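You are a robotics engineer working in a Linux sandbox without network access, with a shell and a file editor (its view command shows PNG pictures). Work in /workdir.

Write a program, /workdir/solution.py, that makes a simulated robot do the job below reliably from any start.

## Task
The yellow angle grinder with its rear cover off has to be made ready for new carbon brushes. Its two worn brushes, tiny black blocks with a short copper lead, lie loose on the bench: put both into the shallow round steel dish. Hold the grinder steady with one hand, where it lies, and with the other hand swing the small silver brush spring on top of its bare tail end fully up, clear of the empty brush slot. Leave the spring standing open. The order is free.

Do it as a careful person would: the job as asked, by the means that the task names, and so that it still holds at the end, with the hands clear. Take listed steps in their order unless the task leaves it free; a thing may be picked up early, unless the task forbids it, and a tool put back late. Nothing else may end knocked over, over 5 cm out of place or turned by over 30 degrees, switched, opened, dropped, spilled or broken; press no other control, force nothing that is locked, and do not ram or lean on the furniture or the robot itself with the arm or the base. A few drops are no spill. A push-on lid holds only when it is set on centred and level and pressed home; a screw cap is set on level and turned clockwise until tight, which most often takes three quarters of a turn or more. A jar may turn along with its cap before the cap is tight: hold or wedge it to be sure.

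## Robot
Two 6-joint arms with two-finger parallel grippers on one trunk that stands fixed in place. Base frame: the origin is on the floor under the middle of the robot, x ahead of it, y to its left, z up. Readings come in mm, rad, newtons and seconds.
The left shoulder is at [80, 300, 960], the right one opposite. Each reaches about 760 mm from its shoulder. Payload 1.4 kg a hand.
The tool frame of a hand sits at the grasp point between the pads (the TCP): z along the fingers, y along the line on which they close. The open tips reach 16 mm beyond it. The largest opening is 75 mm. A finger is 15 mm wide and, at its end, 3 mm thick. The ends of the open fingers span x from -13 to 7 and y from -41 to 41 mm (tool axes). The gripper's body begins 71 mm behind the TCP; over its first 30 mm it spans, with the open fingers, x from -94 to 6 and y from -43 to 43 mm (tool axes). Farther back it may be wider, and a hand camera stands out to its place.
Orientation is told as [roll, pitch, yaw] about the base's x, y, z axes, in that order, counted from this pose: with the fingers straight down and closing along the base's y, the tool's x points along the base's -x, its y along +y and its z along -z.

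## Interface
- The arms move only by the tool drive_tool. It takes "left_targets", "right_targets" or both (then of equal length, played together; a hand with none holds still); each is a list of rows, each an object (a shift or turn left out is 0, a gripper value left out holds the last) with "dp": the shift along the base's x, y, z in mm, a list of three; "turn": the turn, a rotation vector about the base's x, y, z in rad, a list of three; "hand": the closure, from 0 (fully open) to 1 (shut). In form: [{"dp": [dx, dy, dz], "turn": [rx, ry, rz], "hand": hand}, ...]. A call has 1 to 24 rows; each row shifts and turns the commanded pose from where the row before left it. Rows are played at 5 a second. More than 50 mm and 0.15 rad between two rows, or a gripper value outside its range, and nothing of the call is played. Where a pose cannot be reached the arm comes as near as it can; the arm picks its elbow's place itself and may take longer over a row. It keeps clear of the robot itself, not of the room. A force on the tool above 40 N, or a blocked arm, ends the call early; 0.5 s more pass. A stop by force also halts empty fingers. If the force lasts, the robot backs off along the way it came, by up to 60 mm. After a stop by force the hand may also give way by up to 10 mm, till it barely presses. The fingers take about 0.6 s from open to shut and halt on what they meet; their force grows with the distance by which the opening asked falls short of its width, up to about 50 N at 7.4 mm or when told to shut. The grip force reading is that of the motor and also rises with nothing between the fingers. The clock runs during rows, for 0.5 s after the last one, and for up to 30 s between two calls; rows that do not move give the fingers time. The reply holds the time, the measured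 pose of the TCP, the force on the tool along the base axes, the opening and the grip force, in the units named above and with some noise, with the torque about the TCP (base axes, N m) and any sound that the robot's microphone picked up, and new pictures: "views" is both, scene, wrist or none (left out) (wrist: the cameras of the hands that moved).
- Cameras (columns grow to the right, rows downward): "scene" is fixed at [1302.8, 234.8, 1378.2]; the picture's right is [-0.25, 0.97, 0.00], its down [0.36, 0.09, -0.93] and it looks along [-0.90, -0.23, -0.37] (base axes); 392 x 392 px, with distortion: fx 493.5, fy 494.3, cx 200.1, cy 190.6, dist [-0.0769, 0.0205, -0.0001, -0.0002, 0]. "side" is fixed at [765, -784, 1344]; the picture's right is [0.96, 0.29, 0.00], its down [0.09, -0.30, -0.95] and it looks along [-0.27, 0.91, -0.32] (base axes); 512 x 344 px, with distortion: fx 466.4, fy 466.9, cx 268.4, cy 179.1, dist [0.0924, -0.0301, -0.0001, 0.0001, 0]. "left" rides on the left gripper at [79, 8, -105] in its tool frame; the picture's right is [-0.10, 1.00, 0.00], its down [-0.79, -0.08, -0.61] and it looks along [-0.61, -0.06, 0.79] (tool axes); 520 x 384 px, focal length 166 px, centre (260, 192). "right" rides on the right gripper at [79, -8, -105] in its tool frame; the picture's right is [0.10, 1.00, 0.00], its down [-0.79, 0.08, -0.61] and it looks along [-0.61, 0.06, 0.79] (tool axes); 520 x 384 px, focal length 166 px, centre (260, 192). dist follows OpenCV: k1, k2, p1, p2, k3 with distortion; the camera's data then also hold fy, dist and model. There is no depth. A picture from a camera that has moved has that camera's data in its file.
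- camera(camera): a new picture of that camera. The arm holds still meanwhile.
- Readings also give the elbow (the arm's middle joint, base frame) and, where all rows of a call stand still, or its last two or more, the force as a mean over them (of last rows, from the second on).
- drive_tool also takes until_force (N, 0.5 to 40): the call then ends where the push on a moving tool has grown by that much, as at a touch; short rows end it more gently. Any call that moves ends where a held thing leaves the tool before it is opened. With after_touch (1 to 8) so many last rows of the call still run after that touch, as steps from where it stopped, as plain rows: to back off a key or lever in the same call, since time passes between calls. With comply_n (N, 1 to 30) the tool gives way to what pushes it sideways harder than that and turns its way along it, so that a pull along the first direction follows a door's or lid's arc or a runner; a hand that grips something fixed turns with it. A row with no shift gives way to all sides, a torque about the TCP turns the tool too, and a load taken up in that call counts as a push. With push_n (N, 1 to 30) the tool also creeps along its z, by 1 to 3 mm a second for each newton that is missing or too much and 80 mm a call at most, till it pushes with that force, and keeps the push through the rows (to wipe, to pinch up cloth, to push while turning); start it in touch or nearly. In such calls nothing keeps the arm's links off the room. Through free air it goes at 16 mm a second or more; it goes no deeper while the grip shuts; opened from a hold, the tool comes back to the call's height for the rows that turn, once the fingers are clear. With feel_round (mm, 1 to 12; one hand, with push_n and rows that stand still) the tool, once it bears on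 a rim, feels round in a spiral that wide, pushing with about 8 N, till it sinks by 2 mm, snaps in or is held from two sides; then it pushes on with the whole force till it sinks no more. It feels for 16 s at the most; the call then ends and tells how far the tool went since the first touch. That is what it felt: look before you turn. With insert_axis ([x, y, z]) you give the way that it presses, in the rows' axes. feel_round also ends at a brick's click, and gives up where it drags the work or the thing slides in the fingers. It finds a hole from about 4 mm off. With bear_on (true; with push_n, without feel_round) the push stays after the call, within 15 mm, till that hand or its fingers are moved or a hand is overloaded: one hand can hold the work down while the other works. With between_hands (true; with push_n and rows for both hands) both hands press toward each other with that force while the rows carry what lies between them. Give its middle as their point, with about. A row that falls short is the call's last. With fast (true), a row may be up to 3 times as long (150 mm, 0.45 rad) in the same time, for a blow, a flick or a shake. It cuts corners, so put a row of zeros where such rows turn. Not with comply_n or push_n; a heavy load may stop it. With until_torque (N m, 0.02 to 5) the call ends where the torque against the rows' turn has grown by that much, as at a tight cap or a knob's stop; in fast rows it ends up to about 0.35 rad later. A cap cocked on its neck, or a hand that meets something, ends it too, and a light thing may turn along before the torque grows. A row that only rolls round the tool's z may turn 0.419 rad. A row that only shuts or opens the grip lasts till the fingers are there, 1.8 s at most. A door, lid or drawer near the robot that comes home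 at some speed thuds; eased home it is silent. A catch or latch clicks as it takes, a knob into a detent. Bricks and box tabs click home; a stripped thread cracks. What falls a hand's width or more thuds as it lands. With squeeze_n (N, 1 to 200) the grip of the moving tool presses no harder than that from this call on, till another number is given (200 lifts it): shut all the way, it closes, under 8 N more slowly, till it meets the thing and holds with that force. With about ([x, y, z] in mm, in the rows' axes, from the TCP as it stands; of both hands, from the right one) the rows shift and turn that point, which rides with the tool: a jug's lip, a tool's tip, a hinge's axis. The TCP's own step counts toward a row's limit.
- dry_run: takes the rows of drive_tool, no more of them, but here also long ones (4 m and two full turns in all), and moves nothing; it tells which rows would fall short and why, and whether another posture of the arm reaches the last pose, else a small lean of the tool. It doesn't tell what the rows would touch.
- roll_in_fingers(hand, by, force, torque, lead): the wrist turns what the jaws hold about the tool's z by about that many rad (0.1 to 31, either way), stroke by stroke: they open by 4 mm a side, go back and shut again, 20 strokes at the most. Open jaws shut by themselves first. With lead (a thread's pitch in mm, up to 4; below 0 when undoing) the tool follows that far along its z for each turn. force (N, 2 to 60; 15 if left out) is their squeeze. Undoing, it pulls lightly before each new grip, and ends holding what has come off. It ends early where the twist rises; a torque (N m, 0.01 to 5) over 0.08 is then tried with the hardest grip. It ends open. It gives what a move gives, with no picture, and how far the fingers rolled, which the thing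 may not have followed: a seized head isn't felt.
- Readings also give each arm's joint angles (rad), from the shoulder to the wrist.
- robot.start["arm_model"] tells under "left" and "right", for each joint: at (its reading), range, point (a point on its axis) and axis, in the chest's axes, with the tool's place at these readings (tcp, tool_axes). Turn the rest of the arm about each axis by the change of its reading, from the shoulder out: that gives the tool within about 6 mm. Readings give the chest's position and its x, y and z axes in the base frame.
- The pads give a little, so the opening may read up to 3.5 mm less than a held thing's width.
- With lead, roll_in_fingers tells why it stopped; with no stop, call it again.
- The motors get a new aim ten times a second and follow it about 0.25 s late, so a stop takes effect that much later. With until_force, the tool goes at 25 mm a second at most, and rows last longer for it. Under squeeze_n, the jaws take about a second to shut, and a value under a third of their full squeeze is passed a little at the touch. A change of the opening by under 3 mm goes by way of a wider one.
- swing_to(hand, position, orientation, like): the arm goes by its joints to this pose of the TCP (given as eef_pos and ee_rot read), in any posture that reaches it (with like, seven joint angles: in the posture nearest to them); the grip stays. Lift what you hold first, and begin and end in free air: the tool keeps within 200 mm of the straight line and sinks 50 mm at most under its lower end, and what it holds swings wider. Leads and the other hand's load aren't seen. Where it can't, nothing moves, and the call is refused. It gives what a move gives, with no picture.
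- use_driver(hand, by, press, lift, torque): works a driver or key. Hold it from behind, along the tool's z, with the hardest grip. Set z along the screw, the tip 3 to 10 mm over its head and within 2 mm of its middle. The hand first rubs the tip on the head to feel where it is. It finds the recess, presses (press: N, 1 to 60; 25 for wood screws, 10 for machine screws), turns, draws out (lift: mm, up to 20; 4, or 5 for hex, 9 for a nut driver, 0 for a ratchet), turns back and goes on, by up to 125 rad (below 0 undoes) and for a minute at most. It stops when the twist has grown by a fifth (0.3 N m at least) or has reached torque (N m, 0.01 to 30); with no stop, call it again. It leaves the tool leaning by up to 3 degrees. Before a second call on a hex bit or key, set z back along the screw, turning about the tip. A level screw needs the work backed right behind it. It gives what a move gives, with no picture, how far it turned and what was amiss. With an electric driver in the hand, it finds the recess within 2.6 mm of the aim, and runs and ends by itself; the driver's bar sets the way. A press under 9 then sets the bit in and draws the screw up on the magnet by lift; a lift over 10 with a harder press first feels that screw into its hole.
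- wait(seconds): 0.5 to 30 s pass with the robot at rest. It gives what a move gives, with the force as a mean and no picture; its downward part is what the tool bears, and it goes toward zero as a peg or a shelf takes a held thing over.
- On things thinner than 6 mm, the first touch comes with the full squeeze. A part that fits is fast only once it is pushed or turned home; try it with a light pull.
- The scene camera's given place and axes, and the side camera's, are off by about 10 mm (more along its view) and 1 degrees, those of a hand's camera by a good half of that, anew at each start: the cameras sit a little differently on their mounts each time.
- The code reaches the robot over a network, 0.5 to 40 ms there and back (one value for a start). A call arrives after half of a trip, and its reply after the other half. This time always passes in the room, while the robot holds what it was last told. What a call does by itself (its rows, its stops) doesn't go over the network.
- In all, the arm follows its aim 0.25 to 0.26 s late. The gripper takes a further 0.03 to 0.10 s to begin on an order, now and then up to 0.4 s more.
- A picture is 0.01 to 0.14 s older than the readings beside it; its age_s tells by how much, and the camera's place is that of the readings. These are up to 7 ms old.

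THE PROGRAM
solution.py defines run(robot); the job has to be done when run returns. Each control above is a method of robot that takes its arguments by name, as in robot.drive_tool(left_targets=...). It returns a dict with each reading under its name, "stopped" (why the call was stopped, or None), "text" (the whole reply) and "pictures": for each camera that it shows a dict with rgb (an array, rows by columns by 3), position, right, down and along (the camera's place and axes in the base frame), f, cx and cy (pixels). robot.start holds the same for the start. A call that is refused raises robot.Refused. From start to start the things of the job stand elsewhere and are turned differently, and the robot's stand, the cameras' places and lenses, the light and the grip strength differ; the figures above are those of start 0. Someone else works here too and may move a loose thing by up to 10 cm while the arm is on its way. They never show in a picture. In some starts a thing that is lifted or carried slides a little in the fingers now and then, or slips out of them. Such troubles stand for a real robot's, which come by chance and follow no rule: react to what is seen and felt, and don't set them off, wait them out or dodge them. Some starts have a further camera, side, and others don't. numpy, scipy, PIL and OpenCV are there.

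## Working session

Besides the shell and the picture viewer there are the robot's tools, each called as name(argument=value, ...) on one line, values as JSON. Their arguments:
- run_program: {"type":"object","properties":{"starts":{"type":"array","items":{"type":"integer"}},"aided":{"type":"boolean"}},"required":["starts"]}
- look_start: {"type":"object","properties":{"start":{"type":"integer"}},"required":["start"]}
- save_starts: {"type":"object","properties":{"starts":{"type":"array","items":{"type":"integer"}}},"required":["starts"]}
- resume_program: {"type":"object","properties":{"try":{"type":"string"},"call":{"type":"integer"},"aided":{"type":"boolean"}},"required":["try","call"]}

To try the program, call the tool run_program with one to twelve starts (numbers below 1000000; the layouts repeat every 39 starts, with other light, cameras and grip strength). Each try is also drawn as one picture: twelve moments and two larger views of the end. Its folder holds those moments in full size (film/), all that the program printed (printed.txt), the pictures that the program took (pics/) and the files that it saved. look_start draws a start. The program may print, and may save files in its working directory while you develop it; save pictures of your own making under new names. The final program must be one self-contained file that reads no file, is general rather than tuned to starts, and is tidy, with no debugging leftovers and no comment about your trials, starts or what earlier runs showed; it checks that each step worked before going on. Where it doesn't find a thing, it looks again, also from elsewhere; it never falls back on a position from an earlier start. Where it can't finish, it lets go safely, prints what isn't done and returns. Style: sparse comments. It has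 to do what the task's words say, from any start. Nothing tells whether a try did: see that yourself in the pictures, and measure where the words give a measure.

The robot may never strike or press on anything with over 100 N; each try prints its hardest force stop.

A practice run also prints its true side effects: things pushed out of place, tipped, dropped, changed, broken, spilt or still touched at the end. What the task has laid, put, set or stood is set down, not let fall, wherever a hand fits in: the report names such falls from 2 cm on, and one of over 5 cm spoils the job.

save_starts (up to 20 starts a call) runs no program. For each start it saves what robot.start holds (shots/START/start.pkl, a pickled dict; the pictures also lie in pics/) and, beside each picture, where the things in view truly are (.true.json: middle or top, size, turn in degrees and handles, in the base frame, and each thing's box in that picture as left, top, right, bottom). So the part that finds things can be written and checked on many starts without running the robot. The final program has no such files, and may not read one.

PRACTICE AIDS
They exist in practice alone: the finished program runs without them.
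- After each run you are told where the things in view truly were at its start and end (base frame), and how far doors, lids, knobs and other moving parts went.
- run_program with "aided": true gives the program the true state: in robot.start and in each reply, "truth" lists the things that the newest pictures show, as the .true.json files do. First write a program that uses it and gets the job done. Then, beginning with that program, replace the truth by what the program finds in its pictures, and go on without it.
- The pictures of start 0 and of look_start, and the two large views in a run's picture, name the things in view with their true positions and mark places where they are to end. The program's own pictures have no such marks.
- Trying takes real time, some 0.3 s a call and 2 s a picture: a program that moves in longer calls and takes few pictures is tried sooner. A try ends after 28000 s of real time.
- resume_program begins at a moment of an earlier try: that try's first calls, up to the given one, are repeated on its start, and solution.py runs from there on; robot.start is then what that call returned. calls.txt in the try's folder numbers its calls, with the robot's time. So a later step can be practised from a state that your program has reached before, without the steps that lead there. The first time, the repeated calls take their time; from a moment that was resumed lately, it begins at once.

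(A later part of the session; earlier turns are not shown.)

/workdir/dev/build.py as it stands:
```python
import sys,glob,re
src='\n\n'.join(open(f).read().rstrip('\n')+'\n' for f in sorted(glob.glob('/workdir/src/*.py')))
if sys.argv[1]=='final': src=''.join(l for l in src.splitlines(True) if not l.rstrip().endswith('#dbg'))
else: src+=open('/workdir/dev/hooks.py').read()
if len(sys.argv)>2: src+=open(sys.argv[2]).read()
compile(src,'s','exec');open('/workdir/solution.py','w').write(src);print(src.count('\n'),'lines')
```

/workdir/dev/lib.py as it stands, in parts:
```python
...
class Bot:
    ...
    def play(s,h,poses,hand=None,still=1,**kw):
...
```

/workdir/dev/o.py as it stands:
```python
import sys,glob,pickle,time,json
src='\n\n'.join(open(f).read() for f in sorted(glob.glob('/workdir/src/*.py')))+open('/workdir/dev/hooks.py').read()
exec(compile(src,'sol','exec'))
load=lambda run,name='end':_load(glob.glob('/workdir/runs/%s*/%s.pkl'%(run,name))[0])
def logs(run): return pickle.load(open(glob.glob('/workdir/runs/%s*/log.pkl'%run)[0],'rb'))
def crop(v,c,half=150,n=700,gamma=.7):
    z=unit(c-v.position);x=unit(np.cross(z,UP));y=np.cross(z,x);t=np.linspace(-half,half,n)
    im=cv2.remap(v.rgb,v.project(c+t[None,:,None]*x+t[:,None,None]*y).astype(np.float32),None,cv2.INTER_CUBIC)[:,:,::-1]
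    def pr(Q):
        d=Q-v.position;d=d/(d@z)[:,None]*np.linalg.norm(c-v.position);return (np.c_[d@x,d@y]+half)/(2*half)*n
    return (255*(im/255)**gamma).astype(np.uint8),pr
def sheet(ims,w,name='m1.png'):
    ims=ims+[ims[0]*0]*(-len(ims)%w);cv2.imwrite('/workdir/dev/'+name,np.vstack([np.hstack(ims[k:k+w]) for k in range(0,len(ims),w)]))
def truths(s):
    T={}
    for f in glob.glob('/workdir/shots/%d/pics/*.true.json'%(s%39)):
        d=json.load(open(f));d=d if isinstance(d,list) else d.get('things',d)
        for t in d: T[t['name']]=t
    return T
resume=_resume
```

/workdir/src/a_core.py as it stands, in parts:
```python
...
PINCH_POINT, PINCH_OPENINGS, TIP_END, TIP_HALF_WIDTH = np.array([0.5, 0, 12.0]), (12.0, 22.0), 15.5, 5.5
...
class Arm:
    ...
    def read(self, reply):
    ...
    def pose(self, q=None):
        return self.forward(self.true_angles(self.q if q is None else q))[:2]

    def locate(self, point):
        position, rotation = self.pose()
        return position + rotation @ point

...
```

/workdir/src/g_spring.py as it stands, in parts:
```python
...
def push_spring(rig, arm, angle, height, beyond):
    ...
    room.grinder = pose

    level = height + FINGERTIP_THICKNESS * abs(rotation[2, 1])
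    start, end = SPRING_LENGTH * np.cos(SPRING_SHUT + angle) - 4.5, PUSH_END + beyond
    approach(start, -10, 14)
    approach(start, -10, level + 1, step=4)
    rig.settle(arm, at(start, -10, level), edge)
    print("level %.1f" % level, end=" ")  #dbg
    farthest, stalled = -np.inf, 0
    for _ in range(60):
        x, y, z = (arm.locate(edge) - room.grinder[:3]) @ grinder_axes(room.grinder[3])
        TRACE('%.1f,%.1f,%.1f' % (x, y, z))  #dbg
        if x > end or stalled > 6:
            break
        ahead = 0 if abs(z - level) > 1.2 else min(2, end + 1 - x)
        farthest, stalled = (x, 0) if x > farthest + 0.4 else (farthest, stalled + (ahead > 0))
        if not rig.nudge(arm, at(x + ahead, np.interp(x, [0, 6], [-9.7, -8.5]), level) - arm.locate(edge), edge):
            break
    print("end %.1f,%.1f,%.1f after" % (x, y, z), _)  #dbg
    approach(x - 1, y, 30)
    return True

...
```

View /workdir/dev/m1.png

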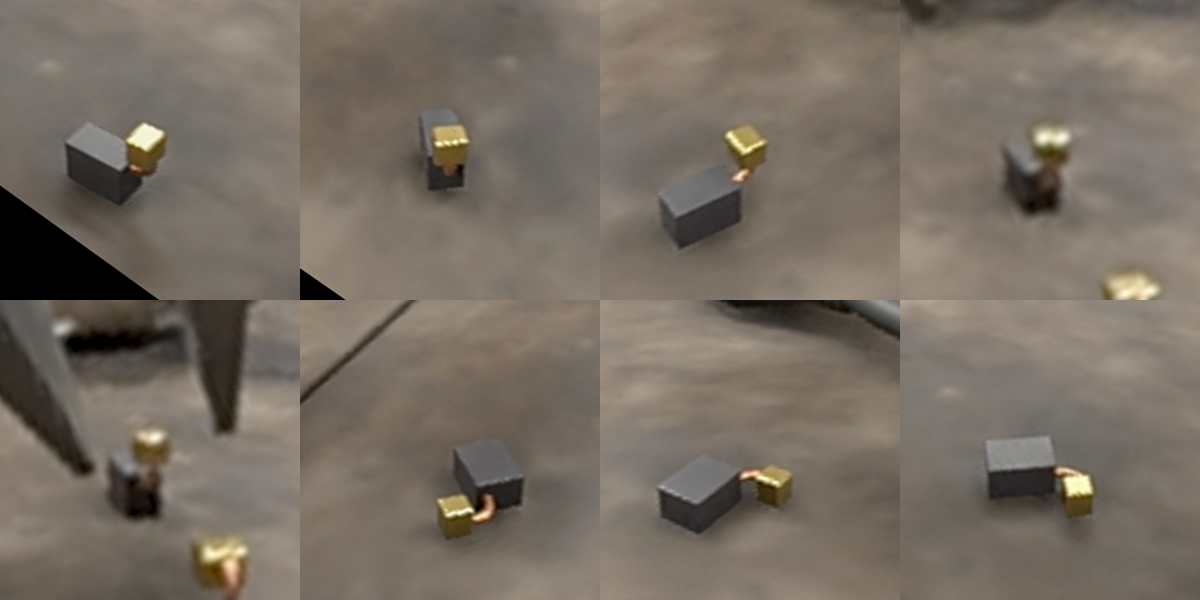

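```bash
cd /workdir && python - <<'E'
exec(open('/workdir/dev/o.py').read())
rig,keep,trace=load('044_start176')
log,calls=logs('044_start176')
views,place,lk,term=keep[0]
arm=rig.right;arm.read(log[0]);arm.play[:]=0
for k in range(1,80):
    n,kw=calls[k];r=log[k]
    if n!='drive_tool':
        if k>56: print(k,n)
        continue
    arm.read(r)
    if k>56:
        P,R=arm.pose()
        print(k,len(kw.get('right_targets',[])),[round(x['hand'],2) for x in kw.get('right_targets',[]) if 'hand' in x],(term-arm.locate(PINCH_POINT))@R,r['right_gripper_width'],np.array(r['right_force']),np.degrees(arm.q), r['text'][-80:] if 'ound' in r['text'] else '')
E
```

```text
57 camera
58 10 [] [ 0.7  4.3 29.2] 17.1 [ 1.2 -0.4  2. ] [  7.7  46.6  50.9  44.4  55.  -60.3] 
59 2 [] [-4.6  0.  22.4] 17.1 [-1.2 -0.7  0.9] [  7.9  47.2  51.6  43.9  55.1 -60.3] 
60 7 [] [0.1 0.7 8.8] 17.1 [-4.7 -0.9  0.2] [  9.   49.5  49.   43.6  55.5 -59.3] 
61 2 [] [-3.5 -1.4  7.1] 17.1 [-6.7 -2.3 -2.5] [  9.   49.6  49.5  43.5  55.8 -59.2] 
62 2 [] [-1.7  0.   8.6] 17.1 [-8.1  0.  -1.9] [  9.   49.6  49.   43.8  55.8 -59.2] 
63 camera
64 7 [] [-2.4  1.6 -3.3] 17.1 [-5.5 -0.6 -1.5] [  9.5  51.4  47.9  42.4  55.9 -58.8] 
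65 2 [] [-2.4  0.6 -4.2] 17.1 [-5.3 -0.5 -0.7] [  9.6  51.4  48.   42.4  55.9 -58.7] 
66 2 [] [-2.1  0.6 -4.4] 17.1 [ 5.4 -0.8  3.5] [  9.7  51.4  48.   42.4  55.9 -58.7] 
67 2 [] [-2.1  0.4 -4.5] 17.1 [-1.2  0.3  0.2] [  9.7  51.4  48.1  42.3  55.9 -58.7] 
68 2 [] [-1.6 -1.2 -2.5] 17.1 [-7.7 -1.  -2.1] [  9.6  51.4  47.5  43.4  55.9 -58.6] 
69 2 [] [-0.9 -0.6 -2.9] 17.1 [ 2.1 -0.7  1.8] [  9.7  51.4  47.4  43.3  55.9 -58.6] 
70 7 [1.0] [-0.6 -2.  -3.4] 0.0 [-7.3 -1.5 -1.9] [  9.7  51.2  48.1  42.9  55.5 -58.5] 
71 4 [0.78] [-1.2 -2.2 -4.1] 16.7 [-1.  -1.1  0.8] [  9.7  51.2  48.3  42.7  55.5 -58.5] 
72 10 [] [11.   3.3 26.5] 16.7 [ 0.6  0.4 -1.9] [  8.5  49.7  43.7  49.5  55.5 -59.7] 
73 1 [] [22.1  8.7 38.5] 16.7 [-9.2 -0.4 -3.6] [  8.5  48.3  42.9  50.3  55.5 -60. ] 
74 7 [] [ 61.4  59.9 -43. ] 16.7 [9.3 0.  1.6] [ 10.8  55.4  39.5  32.3  38.3 -69.7] 
75 camera
76 4 [] [ 95.7  92.2 -26. ] 16.7 [5.4 1.2 2.3] [ 10.9  50.1  40.4  31.6  38.2 -69.6] 
77 15 [] [100.4 -55.7  -9.9] 16.7 [11.6  2.3  2.6] [14.  47.  46.4 21.6 89.3 31.2] 
78 8 [] [ 66.5 -38.5 -30.6] 16.7 [-8.4 -3.  -1.6] [14.1 51.  47.  20.9 89.8 31.6] 
79 camera
```

```bash
cd /workdir && grep -h "^lead" runs/044_start178/dbg.txt runs/044_start181/dbg.txt | cut -c1-170; python - <<'E'
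p='src/g_spring.py';s=open(p).read()
s=s.replace('''    farthest, stalled = -np.inf, 0
''','''    farthest, stalled, riding = -np.inf, 0, 0
''').replace('''        if x > end or stalled > 6:
''','''        riding = riding + 1 if z > level + 1.2 else 0
        if x > end or max(stalled, riding) > 6:
''')
open(p,'w').write(s)
E
python dev/build.py dev
```

```text
lead 0.47 [ 642. -135.  930.] False right 3 dish  0.24 [0.68 bulk 0.00 copper 0.24 block 1.00] close 0.68 [-1.2 -1.  -0.8] u [274.   0.   0.]
lead 0.29 [696. 314. 927.] False left 3 dish  0.06 [0.57 bulk 0.63 copper 0.07 block 1.00] close 0.00 [-1.8  1.5 -0.4] u [312.   0.   0.]
lead 0.21 [681. 334. 927.] False left 3 dish  0.17 [0.54 bulk 0.79 copper 0.07 block 1.00] close 0.00 [ 6.8 21.3  0.6] u [91.  0.  0.]
lead 0.19 [671. 294. 920.] False left 3 dish  0.12 [0.30 bulk 0.70 copper 0.29 block 1.00] close 0.00 [24.4 19.8  5.8] u [240.   0. -90.]
lead 0.18 [482. 382. 932.] False left 3 dish  0.04 [0.20 bulk 0.84 copper 0.13 block 0.83] close 0.00 [-0.1 -2.5  1.2] u [ 42. 255.   0.]
lead 0.18 [ 720. -100.  918.] True right 4 dish [ 0. -2.  0.] 0.44 
lead 0.25 [ 664. -175.  930.] False right 3 dish  0.07 [0.48 bulk 0.00 copper 0.23 block 1.00] close 0.48 [ 0.4 -0.6 -0.8] w [29.  0.  0.]
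lead 0.43 [ 656. -120.  930.] False right 3 dish  0.19 [0.61 bulk 0.00 copper 0.29 block 1.00] close 0.61 [ 0.2  2.1 -1.6] u [271.   0.   0.]
lead 0.22 [694. 329. 929.] False left 3 dish  0.08 [0.52 bulk 0.74 copper 0.06 block 0.98] close 0.00 [ 0.6  3.8 -3.2] u [307.   0.   0.]
lead 0.20 [679. 350. 927.] False left 3 dish  0.17 [0.50 bulk 0.69 copper 0.86 block 1.00] close 0.00 [ 0.3 -0.   0. ] u [252.   0.   0.]
lead 0.19 [494. 398. 933.] False left 3 dish  0.05 [0.27 bulk 0.77 copper 0.25 block 0.96] close 0.00 [ 4.4 10.5  0.4] u [139. 270.   0.]
lead 0.18 [ 672. -155.  930.] False right 3 dish  0.15 [0.49 bulk 0.00 copper 0.28 block 1.00] close 0.49 [ 0.3  1.3 -1.7] w [242.   0.   0.]
1639 lines
```

run_program(starts=[183,184,186,187,188,189,191,192,193,170])

```text
start 183: the program ran to its end; ended at 573 s after 298 calls; force stops 0; side effects: none; picture: runs/045_start183/film.png
truly, at the start (base frame, mm): worn carbon brush middle [637.0, -198.0, 927.0], turned -34.0 degrees; steel parts dish middle [673.0, 46.0, 941.0], turned 174.0 degrees; used carbon brush middle [650.0, -126.0, 927.0], turned -90.0 degrees; angle grinder middle [531.0, 132.0, 959.0], turned 0.0 degrees; solder spool middle [509.0, 392.0, 938.0], turned -90.0 degrees; rear cover middle [530.0, -291.0, 950.0], turned 1.0 degrees; worn grinding disc middle [530.0, 248.0, 938.0], turned -90.0 degrees; disc guard middle [540.0, 219.0, 940.0], turned to -0.0 degrees (shut -40.0, open 40.0); spindle lock button middle [520.0, 207.0, 1002.0], slid to -0.0 (shut 0.0, open 4.0); cover screw middle [519.0, -458.0, 923.0], turned -140.0 degrees; cross-head screwdriver middle [519.0, -113.0, 928.0], turned -66.0 degrees; tape lock slider middle [599.0, 384.0, 937.0],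 slid to 0.0 (shut 0.0, open 6.0); grinder switch middle [565.0, 121.0, 963.0], slid to -0.0 (shut 0.0, open 12.0); grinder cord middle [629.0, -381.0, 929.0]; tape measure middle [635.0, 381.0, 937.0], turned -87.0 degrees; side handle middle [464.0, 610.0, 941.0], turned 172.0 degrees
truly, at the end (base frame, mm): worn carbon brush middle [677.0, 24.0, 939.0], turned -149.0 degrees; steel parts dish middle [672.0, 44.0, 941.0], turned 172.0 degrees; used carbon brush middle [681.0, 54.0, 941.0], turned -126.0 degrees; angle grinder middle [531.0, 133.0, 959.0], turned 1.0 degrees; spindle lock button middle [520.0, 207.0, 1002.0], slid to -0.0 (shut 0.0, open 4.0); guard clamp lever middle [509.0, 271.0, 955.0], turned to -0.0 degrees (shut 0.0, open 70.0); rear cover middle [535.0, -292.0, 950.0], turned 5.0 degrees; worn grinding disc middle [530.0, 248.0, 938.0], turned -90.0 degrees; solder spool middle [509.0, 392.0, 938.0], turned -90.0 degrees; disc guard middle [540.0, 219.0, 940.0], turned to -0.0 degrees (shut -40.0, open 40.0); tape lock slider middle [599.0, 384.0, 937.0], slid to 0.0 (shut 0.0, open 6.0); cross-head screwdriver middle [520.0, -112.0, 928.0], turned -67.0 degrees; tape hook middle [603.0, 398.0, 937.0], slid to -0.0 (shut 0.0, open 48.0); grinder switch middle [566.0, 121.0, 963.0], slid to -0.0 (shut 0.0, open 12.0); tape measure middle [635.0, 381.0, 937.0], turned -87.0 degrees; grinder cord middle [631.0, -379.0, 928.0]
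truly, parts that move: disc guard turns from -40 (shut) to 40 (open) degrees: -0 at the start, -0 to -0 on the way, -0 at the end; spindle lock button slides from 0 (shut) to 4 (open) mm: -0 at the start, -0 to -0 on the way, -0 at the end; tape lock slider slides from 0 (shut) to 6 (open) mm: 0 at the start, 0 to 0 on the way, 0 at the end; grinder switch slides from 0 (shut) to 12 (open) mm: -0 at the start, -0 to -0 on the way, -0 at the end; guard clamp lever turns from 0 (shut) to 70 (open) degrees: -0 at the start, -0 to -0 on the way, -0 at the end; tape hook slides from 0 (shut) to 48 (open) mm: -0 at the start, -0 to -0 on the way, -0 at the end; brush box flap turns from 0 (shut) to 130 (open) degrees: -0 at the start, -0 to -0 on the way, -0 at the end; spare switch rocker turns from -10 (shut) to 10 (open) degrees: -10 at the start, -10 to -10 on the way, -10 at the end
leads 2 pinches 2 shut 5.1 5.4 releases 2 hold 54.9 pushes 43 16 watch 7 6 79 77

start 184: the program ran to its end; ended at 487 s after 258 calls; force stops 0; side effects: none; picture: runs/045_start184/film.png
truly, at the start (base frame, mm): worn carbon brush middle [695.0, -132.0, 927.0], turned 126.0 degrees; steel parts dish middle [665.0, -20.0, 941.0], turned -90.0 degrees; used carbon brush middle [650.0, -176.0, 927.0], turned -90.0 degrees; angle grinder middle [531.0, 82.0, 959.0], turned 0.0 degrees; solder spool middle [509.0, 342.0, 938.0], turned -90.0 degrees; guard clamp lever middle [509.0, 221.0, 955.0], turned to -0.0 degrees (shut 0.0, open 70.0); rear cover middle [530.0, -341.0, 950.0], turned 1.0 degrees; worn grinding disc middle [530.0, 198.0, 938.0], turned -90.0 degrees; cross-head screwdriver middle [519.0, -163.0, 928.0], turned -66.0 degrees; disc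 guard middle [540.0, 169.0, 940.0], turned to -0.0 degrees (shut -40.0, open 40.0); spindle lock button middle [520.0, 157.0, 1002.0], slid to -0.0 (shut 0.0, open 4.0); cover screw middle [519.0, -508.0, 923.0], turned -140.0 degrees; side handle middle [464.0, 560.0, 941.0], turned 172.0 degrees; soldering gun middle [587.0, 557.0, 936.0], turned -103.0 degrees; tape measure middle [635.0, 331.0, 937.0], turned -87.0 degrees; grinder cord middle [629.0, -431.0, 929.0]
truly, at the end (base frame, mm): worn carbon brush middle [667.0, -24.0, 941.0], turned 127.0 degrees; steel parts dish middle [665.0, -20.0, 941.0], turned -90.0 degrees; used carbon brush middle [649.0, 32.0, 942.0], turned 99.0 degrees; angle grinder middle [531.0, 82.0, 959.0], turned 1.0 degrees; rear cover middle [530.0, -340.0, 950.0], turned 2.0 degrees; guard clamp lever middle [509.0, 221.0, 955.0], turned to -0.0 degrees (shut 0.0, open 70.0); solder spool middle [509.0, 342.0, 938.0], turned -90.0 degrees; spindle lock button middle [520.0, 157.0, 1002.0], slid to -0.0 (shut 0.0, open 4.0); cross-head screwdriver middle [519.0, -162.0, 928.0], turned -67.0 degrees; worn grinding disc middle [530.0, 197.0, 938.0], turned -89.0 degrees; tape lock slider middle [599.0, 334.0, 937.0], slid to 0.0 (shut 0.0, open 6.0); disc guard middle [540.0, 169.0, 940.0], turned to -0.0 degrees (shut -40.0, open 40.0); tape hook middle [603.0, 348.0, 937.0], slid to -0.0 (shut 0.0, open 48.0); tape measure middle [635.0, 331.0, 937.0], turned -87.0 degrees; soldering gun middle [587.0, 557.0, 936.0], turned -103.0 degrees; grinder cord middle [629.0, -430.0, 928.0]
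truly, parts that move: guard clamp lever turns from 0 (shut) to 70 (open) degrees: -0 at the start, -0 to -0 on the way, -0 at the end; disc guard turns from -40 (shut) to 40 (open) degrees: -0 at the start, -0 to -0 on the way, -0 at the end; spindle lock button slides from 0 (shut) to 4 (open) mm: -0 at the start, -0 to -0 on the way, -0 at the end; grinder switch slides from 0 (shut) to 12 (open) mm: -0 at the start, -0 to -0 on the way, -0 at the end; tape lock slider slides from 0 (shut) to 6 (open) mm: 0 at the start, 0 to 0 on the way, 0 at the end; tape hook slides from 0 (shut) to 48 (open) mm: -0 at the start, -0 to -0 on the way, -0 at the end; spare switch rocker turns from -10 (shut) to 10 (open) degrees: -10 at the start, -10 to -10 on the way, -10 at the end; brush box flap turns from 0 (shut) to 130 (open) degrees: -0 at the start, -0 to -0 on the way, -0 at the end
leads 2 pinches 2 shut 7.6 6.4 releases 2 hold 55.3 pushes 12 27 watch 9 9 78 85

start 186: the simulator could not run this start; take another

start 187: the simulator could not run this start; take another

start 188: the program ran to its end; ended at 539 s after 269 calls; force stops 0; side effects: none; picture: runs/045_start188/film.png
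truly, at the start (base frame, mm): worn carbon brush middle [683.0, -195.0, 927.0], turned -19.0 degrees; steel parts dish middle [665.0, -20.0, 941.0], turned -90.0 degrees; used carbon brush middle [650.0, -176.0, 927.0], turned -90.0 degrees; angle grinder middle [531.0, 82.0, 959.0], turned 0.0 degrees; solder spool middle [509.0, 342.0, 938.0], turned -90.0 degrees; rear cover middle [530.0, -341.0, 950.0], turned 1.0 degrees; worn grinding disc middle [530.0, 198.0, 938.0], turned -90.0 degrees; cross-head screwdriver middle [519.0, -163.0, 928.0], turned -66.0 degrees; disc guard middle [540.0, 169.0, 940.0], turned to -0.0 degrees (shut -40.0, open 40.0); spindle lock button middle [520.0, 157.0, 1002.0], slid to -0.0 (shut 0.0, open 4.0); cover screw middle [519.0, -508.0, 923.0], turned -140.0 degrees; side handle middle [464.0, 560.0, 941.0], turned 172.0 degrees; soldering gun middle [587.0, 557.0, 936.0], turned -103.0 degrees; tape measure middle [635.0, 331.0, 937.0], turned -87.0 degrees; grinder cord middle [629.0, -431.0, 929.0]; grinder switch middle [565.0, 71.0, 963.0], slid to -0.0 (shut 0.0, open 12.0)
truly, at the end (base frame, mm): worn carbon brush middle [637.0, 18.0, 941.0], turned -34.0 degrees; steel parts dish middle [665.0, -19.0, 941.0], turned -89.0 degrees; used carbon brush middle [670.0, -19.0, 937.0], turned 40.0 degrees; angle grinder middle [531.0, 82.0, 959.0], turned 0.0 degrees; rear cover middle [529.0, -340.0, 950.0], turned 2.0 degrees; guard clamp lever middle [509.0, 221.0, 955.0], turned to -0.0 degrees (shut 0.0, open 70.0); solder spool middle [509.0, 342.0, 938.0], turned -90.0 degrees; spindle lock button middle [520.0, 157.0, 1002.0], slid to -0.0 (shut 0.0, open 4.0); cross-head screwdriver middle [519.0, -162.0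, 928.0], turned -67.0 degrees; worn grinding disc middle [530.0, 198.0, 938.0], turned -90.0 degrees; tape lock slider middle [599.0, 334.0, 937.0], slid to 0.0 (shut 0.0, open 6.0); disc guard middle [540.0, 169.0, 940.0], turned to -0.0 degrees (shut -40.0, open 40.0); tape hook middle [603.0, 348.0, 937.0], slid to -0.0 (shut 0.0, open 48.0); tape measure middle [635.0, 331.0, 937.0], turned -87.0 degrees; soldering gun middle [587.0, 557.0, 936.0], turned -103.0 degrees; grinder cord middle [629.0, -430.0, 928.0]
truly, parts that move: disc guard turns from -40 (shut) to 40 (open) degrees: -0 at the start, -0 to -0 on the way, -0 at the end; spindle lock button slides from 0 (shut) to 4 (open) mm: -0 at the start, -0 to -0 on the way, -0 at the end; grinder switch slides from 0 (shut) to 12 (open) mm: -0 at the start, -0 to -0 on the way, -0 at the end; guard clamp lever turns from 0 (shut) to 70 (open) degrees: -0 at the start, -0 to -0 on the way, -0 at the end; tape lock slider slides from 0 (shut) to 6 (open) mm: 0 at the start, 0 to 0 on the way, 0 at the end; tape hook slides from 0 (shut) to 48 (open) mm: -0 at the start, -0 to -0 on the way, -0 at the end; spare switch rocker turns from -10 (shut) to 10 (open) degrees: -10 at the start, -10 to -10 on the way, -10 at the end; brush box flap turns from 0 (shut) to 130 (open) degrees: -0 at the start, -0 to -0 on the way, -0 at the end
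leads 4 pinches 3 shut 0.0 9.9 4.4 releases 2 hold 55.7 pushes 22 watch 8 79 80

start 189: the simulator could not run this start; take another

start 191: the program ran to its end; ended at 491 s after 272 calls; force stops 0; side effects: none; picture: runs/045_start191/film.png
truly, at the start (base frame, mm): worn carbon brush middle [609.0, -118.0, 927.0], turned -129.0 degrees; steel parts dish middle [678.0, 42.0, 941.0], turned -166.0 degrees; used carbon brush middle [650.0, -126.0, 927.0], turned -90.0 degrees; angle grinder middle [531.0, 132.0, 959.0], turned 0.0 degrees; solder spool middle [509.0, 392.0, 938.0], turned -90.0 degrees; rear cover middle [530.0, -291.0, 950.0], turned 1.0 degrees; worn grinding disc middle [530.0, 248.0, 938.0], turned -90.0 degrees; disc guard middle [540.0, 219.0, 940.0], turned to -0.0 degrees (shut -40.0, open 40.0); spindle lock button middle [520.0, 207.0, 1002.0], slid to -0.0 (shut 0.0, open 4.0); cover screw middle [519.0, -458.0, 923.0], turned -140.0 degrees; cross-head screwdriver middle [519.0, -113.0, 928.0], turned -66.0 degrees; grinder switch middle [565.0, 121.0, 963.0], slid to -0.0 (shut 0.0, open 12.0); grinder cord middle [629.0, -381.0, 929.0]; tape measure middle [635.0, 381.0, 937.0], turned -87.0 degrees; side handle middle [464.0, 610.0, 941.0], turned 172.0 degrees; soldering gun middle [587.0, 607.0, 936.0], turned -103.0 degrees
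truly, at the end (base frame, mm): worn carbon brush middle [657.0, 17.0, 941.0], turned 44.0 degrees; steel parts dish middle [678.0, 42.0, 941.0], turned -166.0 degrees; used carbon brush middle [698.0, 42.0, 941.0], turned -126.0 degrees; angle grinder middle [531.0, 132.0, 959.0], turned 0.0 degrees; spindle lock button middle [520.0, 207.0, 1002.0], slid to -0.0 (shut 0.0, open 4.0); guard clamp lever middle [509.0, 271.0, 955.0], turned to -0.0 degrees (shut 0.0, open 70.0); rear cover middle [530.0, -290.0, 950.0], turned 2.0 degrees; worn grinding disc middle [530.0, 247.0, 938.0], turned -90.0 degrees; solder spool middle [509.0, 392.0, 938.0], turned -90.0 degrees; disc guard middle [540.0, 218.0, 940.0], turned to -0.0 degrees (shut -40.0, open 40.0); cross-head screwdriver middle [519.0, -112.0, 928.0], turned -67.0 degrees; tape lock slider middle [599.0, 384.0, 937.0], slid to 0.0 (shut 0.0, open 6.0); cover screw middle [519.0, -458.0, 923.0], turned -140.0 degrees; tape hook middle [603.0, 398.0, 937.0], slid to -0.0 (shut 0.0, open 48.0); grinder switch middle [565.0, 121.0, 963.0], slid to -0.0 (shut 0.0, open 12.0); tape measure middle [635.0, 381.0, 937.0], turned -87.0 degrees
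truly, parts that move: disc guard turns from -40 (shut) to 40 (open) degrees: -0 at the start, -0 to -0 on the way, -0 at the end; spindle lock button slides from 0 (shut) to 4 (open) mm: -0 at the start, -0 to -0 on the way, -0 at the end; grinder switch slides from 0 (shut) to 12 (open) mm: -0 at the start, -0 to -0 on the way, -0 at the end; guard clamp lever turns from 0 (shut) to 70 (open) degrees: -0 at the start, -0 to -0 on the way, -0 at the end; tape lock slider slides from 0 (shut) to 6 (open) mm: 0 at the start, 0 to 0 on the way, 0 at the end; tape hook slides from 0 (shut) to 48 (open) mm: -0 at the start, -0 to -0 on the way, -0 at the end; brush box flap turns from 0 (shut) to 130 (open) degrees: -0 at the start, -0 to -0 on the way, -0 at the end; spare switch rocker turns from -10 (shut) to 10 (open) degrees: -10 at the start, -10 to -10 on the way, -10 at the end
leads 3 pinches 3 shut 4.3 19.4 4.0 releases 2 hold 54.9 pushes 15 watch 3 79 79

start 192: the program ran to its end; ended at 448 s after 242 calls; force stops 0; side effects: none; picture: runs/045_start192/film.png
truly, at the start (base frame, mm): worn carbon brush middle [648.0, -143.0, 927.0], turned 155.0 degrees; steel parts dish middle [685.0, -11.0, 941.0], turned -78.0 degrees; used carbon brush middle [650.0, -176.0, 927.0], turned -90.0 degrees; angle grinder middle [531.0, 82.0, 959.0], turned 0.0 degrees; solder spool middle [509.0, 342.0, 938.0], turned -90.0 degrees; guard clamp lever middle [509.0, 221.0, 955.0], turned to -0.0 degrees (shut 0.0, open 70.0); rear cover middle [530.0, -341.0, 950.0], turned 1.0 degrees; worn grinding disc middle [530.0, 198.0, 938.0], turned -90.0 degrees; cross-head screwdriver middle [519.0, -163.0, 928.0], turned -66.0 degrees; disc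 guard middle [540.0, 169.0, 940.0], turned to -0.0 degrees (shut -40.0, open 40.0); spindle lock button middle [520.0, 157.0, 1002.0], slid to -0.0 (shut 0.0, open 4.0); cover screw middle [519.0, -508.0, 923.0], turned -140.0 degrees; side handle middle [464.0, 560.0, 941.0], turned 172.0 degrees; soldering gun middle [587.0, 557.0, 936.0], turned -103.0 degrees; tape measure middle [635.0, 331.0, 937.0], turned -87.0 degrees; grinder cord middle [629.0, -431.0, 929.0]
truly, at the end (base frame, mm): worn carbon brush middle [666.0, -20.0, 939.0], turned -141.0 degrees; steel parts dish middle [685.0, -11.0, 941.0], turned -78.0 degrees; used carbon brush middle [687.0, 11.0, 937.0], turned 129.0 degrees; angle grinder middle [531.0, 82.0, 959.0], turned 0.0 degrees; rear cover middle [530.0, -340.0, 950.0], turned 2.0 degrees; guard clamp lever middle [510.0, 221.0, 955.0], turned to -0.0 degrees (shut 0.0, open 70.0); solder spool middle [509.0, 342.0, 938.0], turned -90.0 degrees; spindle lock button middle [520.0, 157.0, 1002.0], slid to -0.0 (shut 0.0, open 4.0); cross-head screwdriver middle [519.0, -162.0, 928.0], turned -67.0 degrees; worn grinding disc middle [530.0, 198.0, 938.0], turned -90.0 degrees; disc guard middle [540.0, 168.0, 940.0], turned to 0.0 degrees (shut -40.0, open 40.0); tape lock slider middle [599.0, 334.0, 937.0], slid to 0.0 (shut 0.0, open 6.0); tape hook middle [603.0, 348.0, 937.0], slid to -0.0 (shut 0.0, open 48.0); tape measure middle [635.0, 331.0, 937.0], turned -87.0 degrees; soldering gun middle [587.0, 557.0, 936.0], turned -103.0 degrees; grinder cord middle [629.0, -430.0, 928.0]
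truly, parts that move: guard clamp lever turns from 0 (shut) to 70 (open) degrees: -0 at the start, -0 to -0 on the way, -0 at the end; disc guard turns from -40 (shut) to 40 (open) degrees: -0 at the start, -0 to -0 on the way, 0 at the end; spindle lock button slides from 0 (shut) to 4 (open) mm: -0 at the start, -0 to -0 on the way, -0 at the end; grinder switch slides from 0 (shut) to 12 (open) mm: -0 at the start, -0 to -0 on the way, -0 at the end; tape lock slider slides from 0 (shut) to 6 (open) mm: 0 at the start, 0 to 0 on the way, 0 at the end; tape hook slides from 0 (shut) to 48 (open) mm: -0 at the start, -0 to -0 on the way, -0 at the end; spare switch rocker turns from -10 (shut) to 10 (open) degrees: -10 at the start, -10 to -10 on the way, -10 at the end; brush box flap turns from 0 (shut) to 130 (open) degrees: -0 at the start, -0 to -0 on the way, -0 at the end
leads 3 pinches 2 shut 3.1 4.2 releases 2 hold 56.0 pushes 17 watch 7 79 81

start 193: the program ran to its end; ended at 438 s after 239 calls; force stops 0; side effects: none; picture: runs/045_start193/film.png
truly, at the start (base frame, mm): worn carbon brush middle [632.0, -208.0, 927.0], turned -138.0 degrees; steel parts dish middle [692.0, 45.0, 941.0], turned -96.0 degrees; used carbon brush middle [650.0, -126.0, 927.0], turned -90.0 degrees; angle grinder middle [531.0, 132.0, 959.0], turned 0.0 degrees; solder spool middle [509.0, 392.0, 938.0], turned -90.0 degrees; rear cover middle [530.0, -291.0, 950.0], turned 1.0 degrees; worn grinding disc middle [530.0, 248.0, 938.0], turned -90.0 degrees; disc guard middle [540.0, 219.0, 940.0], turned to -0.0 degrees (shut -40.0, open 40.0); spindle lock button middle [520.0, 207.0, 1002.0], slid to -0.0 (shut 0.0, open 4.0); cover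 screw middle [519.0, -458.0, 923.0], turned -140.0 degrees; cross-head screwdriver middle [519.0, -113.0, 928.0], turned -66.0 degrees; tape lock slider middle [599.0, 384.0, 937.0], slid to 0.0 (shut 0.0, open 6.0); grinder switch middle [565.0, 121.0, 963.0], slid to -0.0 (shut 0.0, open 12.0); grinder cord middle [629.0, -381.0, 929.0]; tape measure middle [635.0, 381.0, 937.0], turned -87.0 degrees; side handle middle [464.0, 610.0, 941.0], turned 172.0 degrees
truly, at the end (base frame, mm): worn carbon brush middle [696.0, 23.0, 939.0], turned -111.0 degrees; steel parts dish middle [692.0, 44.0, 941.0], turned -98.0 degrees; used carbon brush middle [673.0, 54.0, 941.0], turned -60.0 degrees; angle grinder middle [531.0, 132.0, 959.0], turned 0.0 degrees; spindle lock button middle [520.0, 207.0, 1002.0], slid to -0.0 (shut 0.0, open 4.0); guard clamp lever middle [509.0, 271.0, 955.0], turned to -0.0 degrees (shut 0.0, open 70.0); rear cover middle [530.0, -290.0, 950.0], turned 2.0 degrees; worn grinding disc middle [530.0, 248.0, 938.0], turned -90.0 degrees; solder spool middle [509.0, 392.0, 938.0], turned -90.0 degrees; disc guard middle [540.0, 219.0, 940.0], turned to -0.0 degrees (shut -40.0, open 40.0); cross-head screwdriver middle [519.0, -112.0, 928.0], turned -67.0 degrees; tape lock slider middle [599.0, 384.0, 937.0], slid to 0.0 (shut 0.0, open 6.0); tape hook middle [603.0, 398.0, 937.0], slid to -0.0 (shut 0.0, open 48.0); grinder switch middle [565.0, 121.0, 963.0], slid to -0.0 (shut 0.0, open 12.0); grinder cord middle [629.0, -380.0, 928.0]; tape measure middle [635.0, 381.0, 937.0], turned -87.0 degrees
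truly, parts that move: disc guard turns from -40 (shut) to 40 (open) degrees: -0 at the start, -0 to -0 on the way, -0 at the end; spindle lock button slides from 0 (shut) to 4 (open) mm: -0 at the start, -0 to -0 on the way, -0 at the end; tape lock slider slides from 0 (shut) to 6 (open) mm: 0 at the start, 0 to 0 on the way, 0 at the end; grinder switch slides from 0 (shut) to 12 (open) mm: -0 at the start, -0 to -0 on the way, -0 at the end; guard clamp lever turns from 0 (shut) to 70 (open) degrees: -0 at the start, -0 to -0 on the way, -0 at the end; tape hook slides from 0 (shut) to 48 (open) mm: -0 at the start, -0 to -0 on the way, -0 at the end; brush box flap turns from 0 (shut) to 130 (open) degrees: -0 at the start, -0 to -0 on the way, -0 at the end; spare switch rocker turns from -10 (shut) to 10 (open) degrees: -10 at the start, -10 to -10 on the way, -10 at the end
leads 2 pinches 2 shut 6.4 4.1 releases 2 hold 56.4 pushes 30 watch 5 79 81

start 170: the program ran to its end; ended at 812 s after 407 calls; force stops 0; side effects: none; picture: runs/045_start170/film.png
truly, at the start (base frame, mm): worn carbon brush middle [787.0, -50.0, 927.0], turned 13.0 degrees; steel parts dish middle [720.0, 68.0, 941.0], turned 4.0 degrees; used carbon brush middle [700.0, -76.0, 927.0], turned -90.0 degrees; angle grinder middle [581.0, 182.0, 959.0], turned 0.0 degrees; worn grinding disc middle [580.0, 298.0, 938.0], turned -90.0 degrees; disc guard middle [590.0, 269.0, 940.0], turned to -0.0 degrees (shut -40.0, open 40.0); cover screw middle [569.0, -408.0, 923.0], turned -140.0 degrees; rear cover middle [580.0, -241.0, 950.0], turned 1.0 degrees; spindle lock button middle [570.0, 257.0, 1002.0], slid to -0.0 (shut 0.0, open 4.0); solder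 spool middle [559.0, 442.0, 938.0], turned -90.0 degrees; grinder switch middle [615.0, 171.0, 963.0], slid to -0.0 (shut 0.0, open 12.0); cross-head screwdriver middle [569.0, -63.0, 928.0], turned -66.0 degrees; grinder cord middle [679.0, -331.0, 929.0]; tape hook middle [653.0, 448.0, 937.0], slid to -0.0 (shut 0.0, open 48.0); tape measure middle [685.0, 431.0, 937.0], turned -87.0 degrees; blue lead middle [740.0, 316.0, 921.0], turned -76.0 degrees
truly, at the end (base frame, mm): worn carbon brush middle [809.0, -44.0, 925.0], turned 16.0 degrees; steel parts dish middle [726.0, 76.0, 941.0], turned 8.0 degrees; used carbon brush middle [700.0, 115.0, 939.0], turned 121.0 degrees; angle grinder middle [582.0, 182.0, 959.0], turned 1.0 degrees; spindle lock button middle [570.0, 257.0, 1002.0], slid to -0.0 (shut 0.0, open 4.0); guard clamp lever middle [558.0, 321.0, 955.0], turned to -0.0 degrees (shut 0.0, open 70.0); rear cover middle [580.0, -240.0, 950.0], turned 3.0 degrees; worn grinding disc middle [579.0, 297.0, 938.0], turned -89.0 degrees; disc guard middle [590.0, 269.0, 940.0], turned to -0.0 degrees (shut -40.0, open 40.0); cover screw middle [569.0, -408.0, 923.0], turned -140.0 degrees; solder spool middle [559.0, 442.0, 938.0], turned -90.0 degrees; grinder switch middle [616.0, 171.0, 963.0], slid to -0.0 (shut 0.0, open 12.0); cross-head screwdriver middle [569.0, -62.0, 928.0], turned -67.0 degrees; grinder cord middle [680.0, -330.0, 929.0]; tape lock slider middle [649.0, 434.0, 937.0], slid to 0.0 (shut 0.0, open 6.0); tape hook middle [653.0, 448.0, 937.0], slid to -0.0 (shut 0.0, open 48.0)
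truly, parts that move: disc guard turns from -40 (shut) to 40 (open) degrees: -0 at the start, -0 to -0 on the way, -0 at the end; spindle lock button slides from 0 (shut) to 4 (open) mm: -0 at the start, -0 to -0 on the way, -0 at the end; grinder switch slides from 0 (shut) to 12 (open) mm: -0 at the start, -0 to -0 on the way, -0 at the end; tape hook slides from 0 (shut) to 48 (open) mm: -0 at the start, -0 to -0 on the way, -0 at the end; guard clamp lever turns from 0 (shut) to 70 (open) degrees: -0 at the start, -0 to -0 on the way, -0 at the end; tape lock slider slides from 0 (shut) to 6 (open) mm: 0 at the start, 0 to 0 on the way, 0 at the end; brush box flap turns from 0 (shut) to 130 (open) degrees: -0 at the start, -0 to -0 on the way, -0 at the end; upper brush spring turns from 0 (shut) to 80 (open) degrees: 0 at the start, 0 to 80 on the way, 80 at the end
leads 9 pinches 8 shut 6.1 0.3 0.1 0.0 0.0 0.2 0.1 0.2 releases 1 hold 59.0 pushes 39 watch 7 79 80
Not done: the brushes are not both in the dish (a brush is out of reac
```

```bash
cd /workdir && for r in 184 188 191; do sed -n '/<map/,/<stow/p' runs/045_start$r/dbg.txt | grep -v "left 3" | cut -c1-150; done; sed -n '/<map/,/<stow/p' runs/045_start170/dbg.txt | grep -v "left 3" | cut -c1-150 | head -20; ls runs | tail -12
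```

```text
<map_room call 42>

lead 0.49 [ 692. -138.  933.] False right 3 dish [ 2.  4. -4.] 0.36 [0.49 bulk 0.01 copper 0.24 block 1.00] close 0.49 [-0.5  0.2 -0.4] w [124.   0.  
pinch cost 0.01 lean 0.91 tilt -0.40 open 16 bend 0.83 gap 16.3 [-0.1 -0.  -2.8] others 1
sight [-0.2  0.2  0. ] 1.38 [-0.5  0.3  0.1] 1.56 [0.3 0.4 0.1] [-0.1 -0.6  0.9] shut 7.6 lifted 7.6
release cost 0.00 lean 0.96 tilt -0.42 bend 0.87 gap 15.6 [ 1.  1. 30.]
dish [ 2.  4. -4.] 0.64 down [-0.6  0.3  1.4] 7.6
dish [0. 0. 2.] 0.74 0.40 [ -1.   0. -16.] 0.05 [-61.  23. -18.] 
lead 0.49 [ 649. -190.  933.] False right 3 dish [-2. -4.  2.] 0.34 [0.71 bulk 0.01 copper 0.19 block 1.00] close 0.71 [ 0.1  0.1 -1.6] u [270.   0.  
pinch cost 0.01 lean 0.70 tilt 0.32 open 20 bend 0.88 gap 16.0 [ 0.6 -0.1 -2.2] others 4
sight [-0.5 -1.1  0.2] 1.36 [-0.4 -1.   0.5] 1.49 [-0.6  0.8 -0.4] [ 0.3  0.4 -0.5] shut 6.4 lifted 6.4
release cost 0.21 lean 0.85 tilt 0.74 bend 0.89 gap 11.3 [-11.7  32.5  30. ]
dish [-2.  0.  2.] 0.76 down [1.  0.  0.8] 6.4
dish [0. 0. 2.] 0.63 0.42 [ -1.   0. -16.] 0.33 [-16.  58. -16.] <stow_brushes call 127>
<map_room call 42>

lead 0.45 [ 641. -198.  932.] False right 3 dish  0.22 [0.54 bulk 0.01 copper 0.38 block 1.00] close 0.54 [-0.9  3.2 -1.4] u [271. 345.   0.]
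pinch cost 0.00 lean 0.69 tilt 0.03 open 22 bend 0.88 gap 16.5 [-0.7  0.  -2.1] others 1
sight [0.3 0.1 0.6] 1.71 [0.7 0.1 1.9] 1.51 [0.7 0.1 1. ] [-0.6 -0.7 -0.7] shut 0.0 lifted 21.9

lead 1.00 [ 640. -194.  920.] False right 3 dish  0.19 [0.52 bulk 0.00 copper 0.66 block 1.00] close 0.52 [16.6 -1.9  3. ] u [267.   0. -90.]
pinch cost 0.07 lean 0.67 tilt -0.00 open 22 bend 0.70 gap 14.7 [-3.2 -7.   6.1] others 59
sight [0.2 0.4 0.3] 2.51 [ 0.1  1.2 -0.2] 2.61 [0.  0.1 0.2] [-0.5 -0.2  0.3] shut 9.9 lifted 9.9
release cost 0.04 lean 0.95 tilt 0.01 bend 0.83 gap 10.3 [ 0.   1.1 30. ]
dish [ 0.  6. -2.] 0.59 down [-1.1  1.4 -1.7] 9.8
dish [-2.  6. -4.] 0.77 0.45 [ 13.  -4. -22.] 0.10 [-64. -14. -16.] 
lead 0.50 [ 640. -194.  920.] False right 3 dish  0.29 [0.08 bulk 0.01 copper 0.04 block 1.00] close 0.08 [ 19.7 -21.3   0.9] w [168.   0. -90.]

lead 0.39 [ 678. -212.  932.] False right 3 dish  0.29 [0.61 bulk 0.00 copper 0.37 block 1.00] close 0.61 [ 0.9  3.3 -1.7] w [338.   0.   0.]
pinch cost 0.00 lean 0.82 tilt 0.24 open 18 bend 0.84 gap 15.6 [-0.4  0.1 -3.2] others 504
sight [-0.8 -1.  -0.8] 1.56 [-0.6 -0.9 -0.8] 1.91 [-0.2  0.6 -0.1] [0.2 0.8 0.1] shut 4.4 lifted 4.4
release cost 0.22 lean 0.76 tilt 0.67 bend 0.85 gap 9.8 [-19.6  26.6  30. ]
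dish [ 2. -2.  4.] 0.67 down [ 0.2  0.9 -0.4] 4.4
dish [0. 0. 0.] 0.76 0.45 [ 13.  -3. -22.] 0.27 [-21.  36. -12.] <stow_brushes call 177>
<map_room call 42>

lead 0.52 [ 641. -132.  934.] False right 3 dish [-2.  0.  0.] 0.32 [0.62 bulk 0.00 copper 0.23 block 1.00] close 0.62 [-0.7  0.2 -1. ] u [273.   0.  
pinch cost 0.01 lean 0.82 tilt -0.27 open 18 bend 0.85 gap 17.3 [-0.1 -0.1 -2.8] others 0
sight [0.2 0.3 0.9] 1.49 [0.3 0.1 1. ] 1.74 [ 0.3 -0.7  0.4] [ 0.2 -0.8  0.5] shut 4.3 lifted 4.3
release cost 0.09 lean 1.10 tilt -0.51 bend 0.73 gap 9.5 [12.   0.5 30. ]
dish [-2.  2.  2.] 0.53 down [-0.  -0.6  0.3] 4.3
dish [0. 2. 0.] 0.83 0.44 [ 18.  -1. -18.] 0.03 [-28. -54. -26.] 
lead 0.29 [ 596. -122.  935.] False right 3 dish [ 2.  2. -2.] 0.43 [0.44 bulk 0.03 copper 0.24 block 1.00] close 0.44 [-0.2  1.9 -1.4] w [233.   0.  
pinch cost 0.01 lean 0.73 tilt 0.16 open 21 bend 0.91 gap 15.7 [ 0.5 -0.  -2.8] others 8
sight [ 0.1  0.2 -0. ] 1.32 [ 0.1  0.2 -0.2] 1.44 [ 0.5 -0.5  1.1] [ 0.2 -1.1  1.2] shut 19.4 lifted 21.0

lead 1.00 [ 596. -121.  921.] False right 3 dish  0.24 [0.64 bulk 0.06 copper 0.33 block 0.96] close 0.64 [-3.9 -6.3  0.4] u [ 65. 225.   0.]
pinch cost 0.14 lean 0.29 tilt 0.28 open 13 bend 0.81 gap 12.4 [ 3.1 -0.6  0.4] others 37
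sight [ 2.7 -0.5  1.2] 2.00 [ 2.5 -0.1  0.8] 2.18 [-0.2 -1.   0.4] [-0.2  0.  -1.8] shut 4.0 lifted 4.0
release cost 0.43 lean 0.98 tilt -0.16 bend 0.74 gap 8.1 [-15.9 -15.6  30. ]
dish [ 2.  4. -2.] 0.55 down [-1.4  0.9 -0. ] 4.0
dish [ 2.  2. -2.] 0.80 0.49 [-17. -19. -16.] 0.47 [ 17.   0. -18.] <stow_brushes call 181>
<map_room call 42>

lead 0.42 [699. -90. 930.] False right 3 dish [ 2. -6.  0.] 0.35 [0.54 bulk 0.00 copper 0.15 block 1.00] close 0.54 [-1.3  0.1 -1.1] u [275.   0.   0.
pinch cost 0.02 lean 0.72 tilt -0.62 open 14 bend 0.82 gap 15.8 [-2.7  0.2 -2.3] others 1
sight [0.3 0.8 0.6] 1.18 [ 0.2 -0.5 -0.3] 1.19 [0.5 0.2 1. ] [-0.3 -0.   0.3] shut 6.1 lifted 6.1
release cost 2.16 lean 1.17 tilt -0.91 bend 0.70 gap 4.4 [-12.1  10.5  44.2]
dish [0. 0. 2.] 0.81 down [ 0.2  1.1 -0.5] 6.1
dish [0. 0. 2.] 0.87 0.26 [-24.  51. -26.] 0.06 [-25.  35. -17.] 
lead 0.23 [788. -58. 930.] False right 3 dish [ 0. -4.  2.] 0.48 [0.52 bulk 0.03 copper 0.20 block 1.00] close 0.52 [ 2.3  0.2 -0.6] w [12.  0.  0.]
pinch cost 0.41 lean 1.26 tilt -0.88 open 16 bend 0.47 gap 6.7 [2.8 0.4 0.2] others 7
sight [-0.1 -0.1 -0.6] 1.16 [0. 0. 0.] 1.10 [ 2.1 -2.  -0.6] [-1.  -2.3 -0.2] shut 0.3 lifted 15.9

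lead 1.00 [790. -57. 917.] False right 3 dish [2. 0. 0.] 0.49 [0.57 bulk 0.01 copper 0.15 block 0.99] close 0.57 [ 5.3  3.8 11.6] w [5. 0. 0.]
pinch cost 0.51 lean 1.30 tilt -0.91 open 13 bend 0.47 gap 2.9 [3.7 1.7 1.1] others 1
sight [ 0.  -0.  -0.1] 1.12 [-0.1  0.2  1.3] 1.10 [ 3.8  0.1 -0.6] [-1.6 -1.3 -1.3] shut 0.1 lifted 13.0

lead 1.00 [795. -54. 917.] False right 3 dish [2. 2. 2.] 0.58 [0.51 bulk 0.02 copper 0.09 block 0.93] close 0.51 [8.5 0.7 2.6] w [307.   0. -90.]
pinch cost 1.84 lean 1.27 tilt -0.88 open 12 bend 0.48 gap 3.0 [ 9.6  0.2 13.8] others 0
sight [-0.   0.1  0.4] 1.17 [-1.2  0.9  1.1] 0.71 [ 0.8 -0.9 -1. ] [ 0.4  1.1 -0.5] shut 0.0 lifted 12.0

044_start180
044_start181
045_start170
045_start183
045_start184
045_start186
045_start187
045_start188
045_start189
045_start191
045_start192
045_start193
```

```bash
cd /workdir && python - <<'E'
exec(open('/workdir/dev/o.py').read())
for run in ('044_start176','045_start188','045_start191','045_start170','045_start184'):
    log,calls=logs(run)
    print(run,[(k,log[k]['right_gripper_width'],round(log[k]['time_s']-log[k-1].get('time_s',0),1)) for k in range(1,len(calls)) if calls[k][1].get('squeeze_n')==15])
E
cat > dev/x_close.py <<'E'
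def run(robot):
    z={"dp":[0,0,0]}
    r=robot.drive_tool(right_targets=[dict(z,hand=1.0)]+[z]*6,squeeze_n=5)
    print(r['right_gripper_width'],r['right_finger_force'],r['time_s']-robot.start.get('time_s',0))
    r=robot.drive_tool(right_targets=[dict(z,hand=1.0)]+[z]*4,squeeze_n=15)
    print(r['right_gripper_width'],r['right_finger_force'])
    r=robot.drive_tool(right_targets=[{"dp":[-3,0,5]}]*4)
    print(r['right_gripper_width'],r['right_finger_force'])
E
python dev/build.py dev dev/x_close.py
```

```text
044_start176 [(70, 0.0, 2.7), (98, 15.2, 2.3), (162, 7.4, 2.9)]
045_start188 [(66, 0.0, 2.9), (94, 9.9, 2.5), (155, 4.4, 2.7)]
045_start191 [(65, 4.3, 2.5), (125, 19.4, 1.9), (162, 4.0, 2.3)]
045_start170 [(71, 6.1, 2.3), (130, 0.3, 2.3), (162, 0.1, 2.4), (188, 0.0, 2.1), (209, 0.0, 2.6), (229, 0.2, 2.4), (253, 0.1, 2.9), (279, 0.2, 3.1)]
045_start184 [(63, 7.6, 2.6), (106, 6.4, 2.9)]
1647 lines
```

resume_program(try="044_start176", call=69)

```text
start 176: the program ran to its end; ended at 133 s after 3 calls; force stops 0; side effects: brush used is still touched; picture: runs/046_start176/film.png
truly, at the start (base frame, mm): worn carbon brush middle [642.0, -184.0, 927.0], turned 84.0 degrees; steel parts dish middle [674.0, 49.0, 941.0], turned 7.0 degrees; used carbon brush middle [650.0, -126.0, 927.0], turned -90.0 degrees; angle grinder middle [531.0, 132.0, 959.0], turned 0.0 degrees; solder spool middle [509.0, 392.0, 938.0], turned -90.0 degrees; rear cover middle [530.0, -291.0, 950.0], turned 1.0 degrees; worn grinding disc middle [530.0, 248.0, 938.0], turned -90.0 degrees; disc guard middle [540.0, 219.0, 940.0], turned to -0.0 degrees (shut -40.0, open 40.0); spindle lock button middle [520.0, 207.0, 1002.0], slid to -0.0 (shut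 0.0, open 4.0); cover screw middle [519.0, -458.0, 923.0], turned -140.0 degrees; cross-head screwdriver middle [519.0, -113.0, 928.0], turned -66.0 degrees; tape lock slider middle [599.0, 384.0, 937.0], slid to 0.0 (shut 0.0, open 6.0); grinder switch middle [565.0, 121.0, 963.0], slid to -0.0 (shut 0.0, open 12.0); grinder cord middle [629.0, -381.0, 929.0]; tape measure middle [635.0, 381.0, 937.0], turned -87.0 degrees; side handle middle [464.0, 610.0, 941.0], turned 172.0 degrees
truly, at the end (base frame, mm): worn carbon brush middle [642.0, -184.0, 927.0], turned 84.0 degrees; steel parts dish middle [674.0, 49.0, 941.0], turned 7.0 degrees; used carbon brush middle [643.0, -126.0, 938.0], turned 177.0 degrees; angle grinder middle [531.0, 132.0, 959.0], turned 0.0 degrees; cross-head screwdriver middle [519.0, -113.0, 928.0], turned -66.0 degrees; grinder plug middle [740.0, -159.0, 933.0], turned -70.0 degrees; spindle lock button middle [520.0, 207.0, 1002.0], slid to -0.0 (shut 0.0, open 4.0); combination pliers handle middle [753.0, -266.0, 929.0], turned to 0.0 degrees (shut 0.0, open 32.0); rear cover middle [530.0, -291.0, 950.0], turned 1.0 degrees; worn grinding disc middle [530.0, 248.0, 938.0], turned -90.0 degrees; combination pliers middle [768.0, -293.0, 929.0], turned 178.0 degrees; solder spool middle [509.0, 392.0, 938.0], turned -90.0 degrees; disc guard middle [540.0, 219.0, 940.0], turned to -0.0 degrees (shut -40.0, open 40.0); pin spanner middle [819.0, 7.0, 924.0], turned -84.0 degrees; grinder cord middle [629.0, -381.0, 929.0]; tape lock slider middle [599.0, 384.0, 937.0], slid to 0.0 (shut 0.0, open 6.0)
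truly, parts that move: disc guard turns from -40 (shut) to 40 (open) degrees: -0 at the start, -0 to -0 on the way, -0 at the end; spindle lock button slides from 0 (shut) to 4 (open) mm: -0 at the start, -0 to -0 on the way, -0 at the end; tape lock slider slides from 0 (shut) to 6 (open) mm: 0 at the start, 0 to 0 on the way, 0 at the end; grinder switch slides from 0 (shut) to 12 (open) mm: -0 at the start, -0 to -0 on the way, -0 at the end; brush box flap turns from 0 (shut) to 130 (open) degrees: -0 at the start, -0 to -0 on the way, -0 at the end; combination pliers handle turns from 0 (shut) to 32 (open) degrees: 0 at the start, 0 to 0 on the way, 0 at the end
5.4 9.1 2.700000000000003
5.1 16.2
5.1 16.2
```

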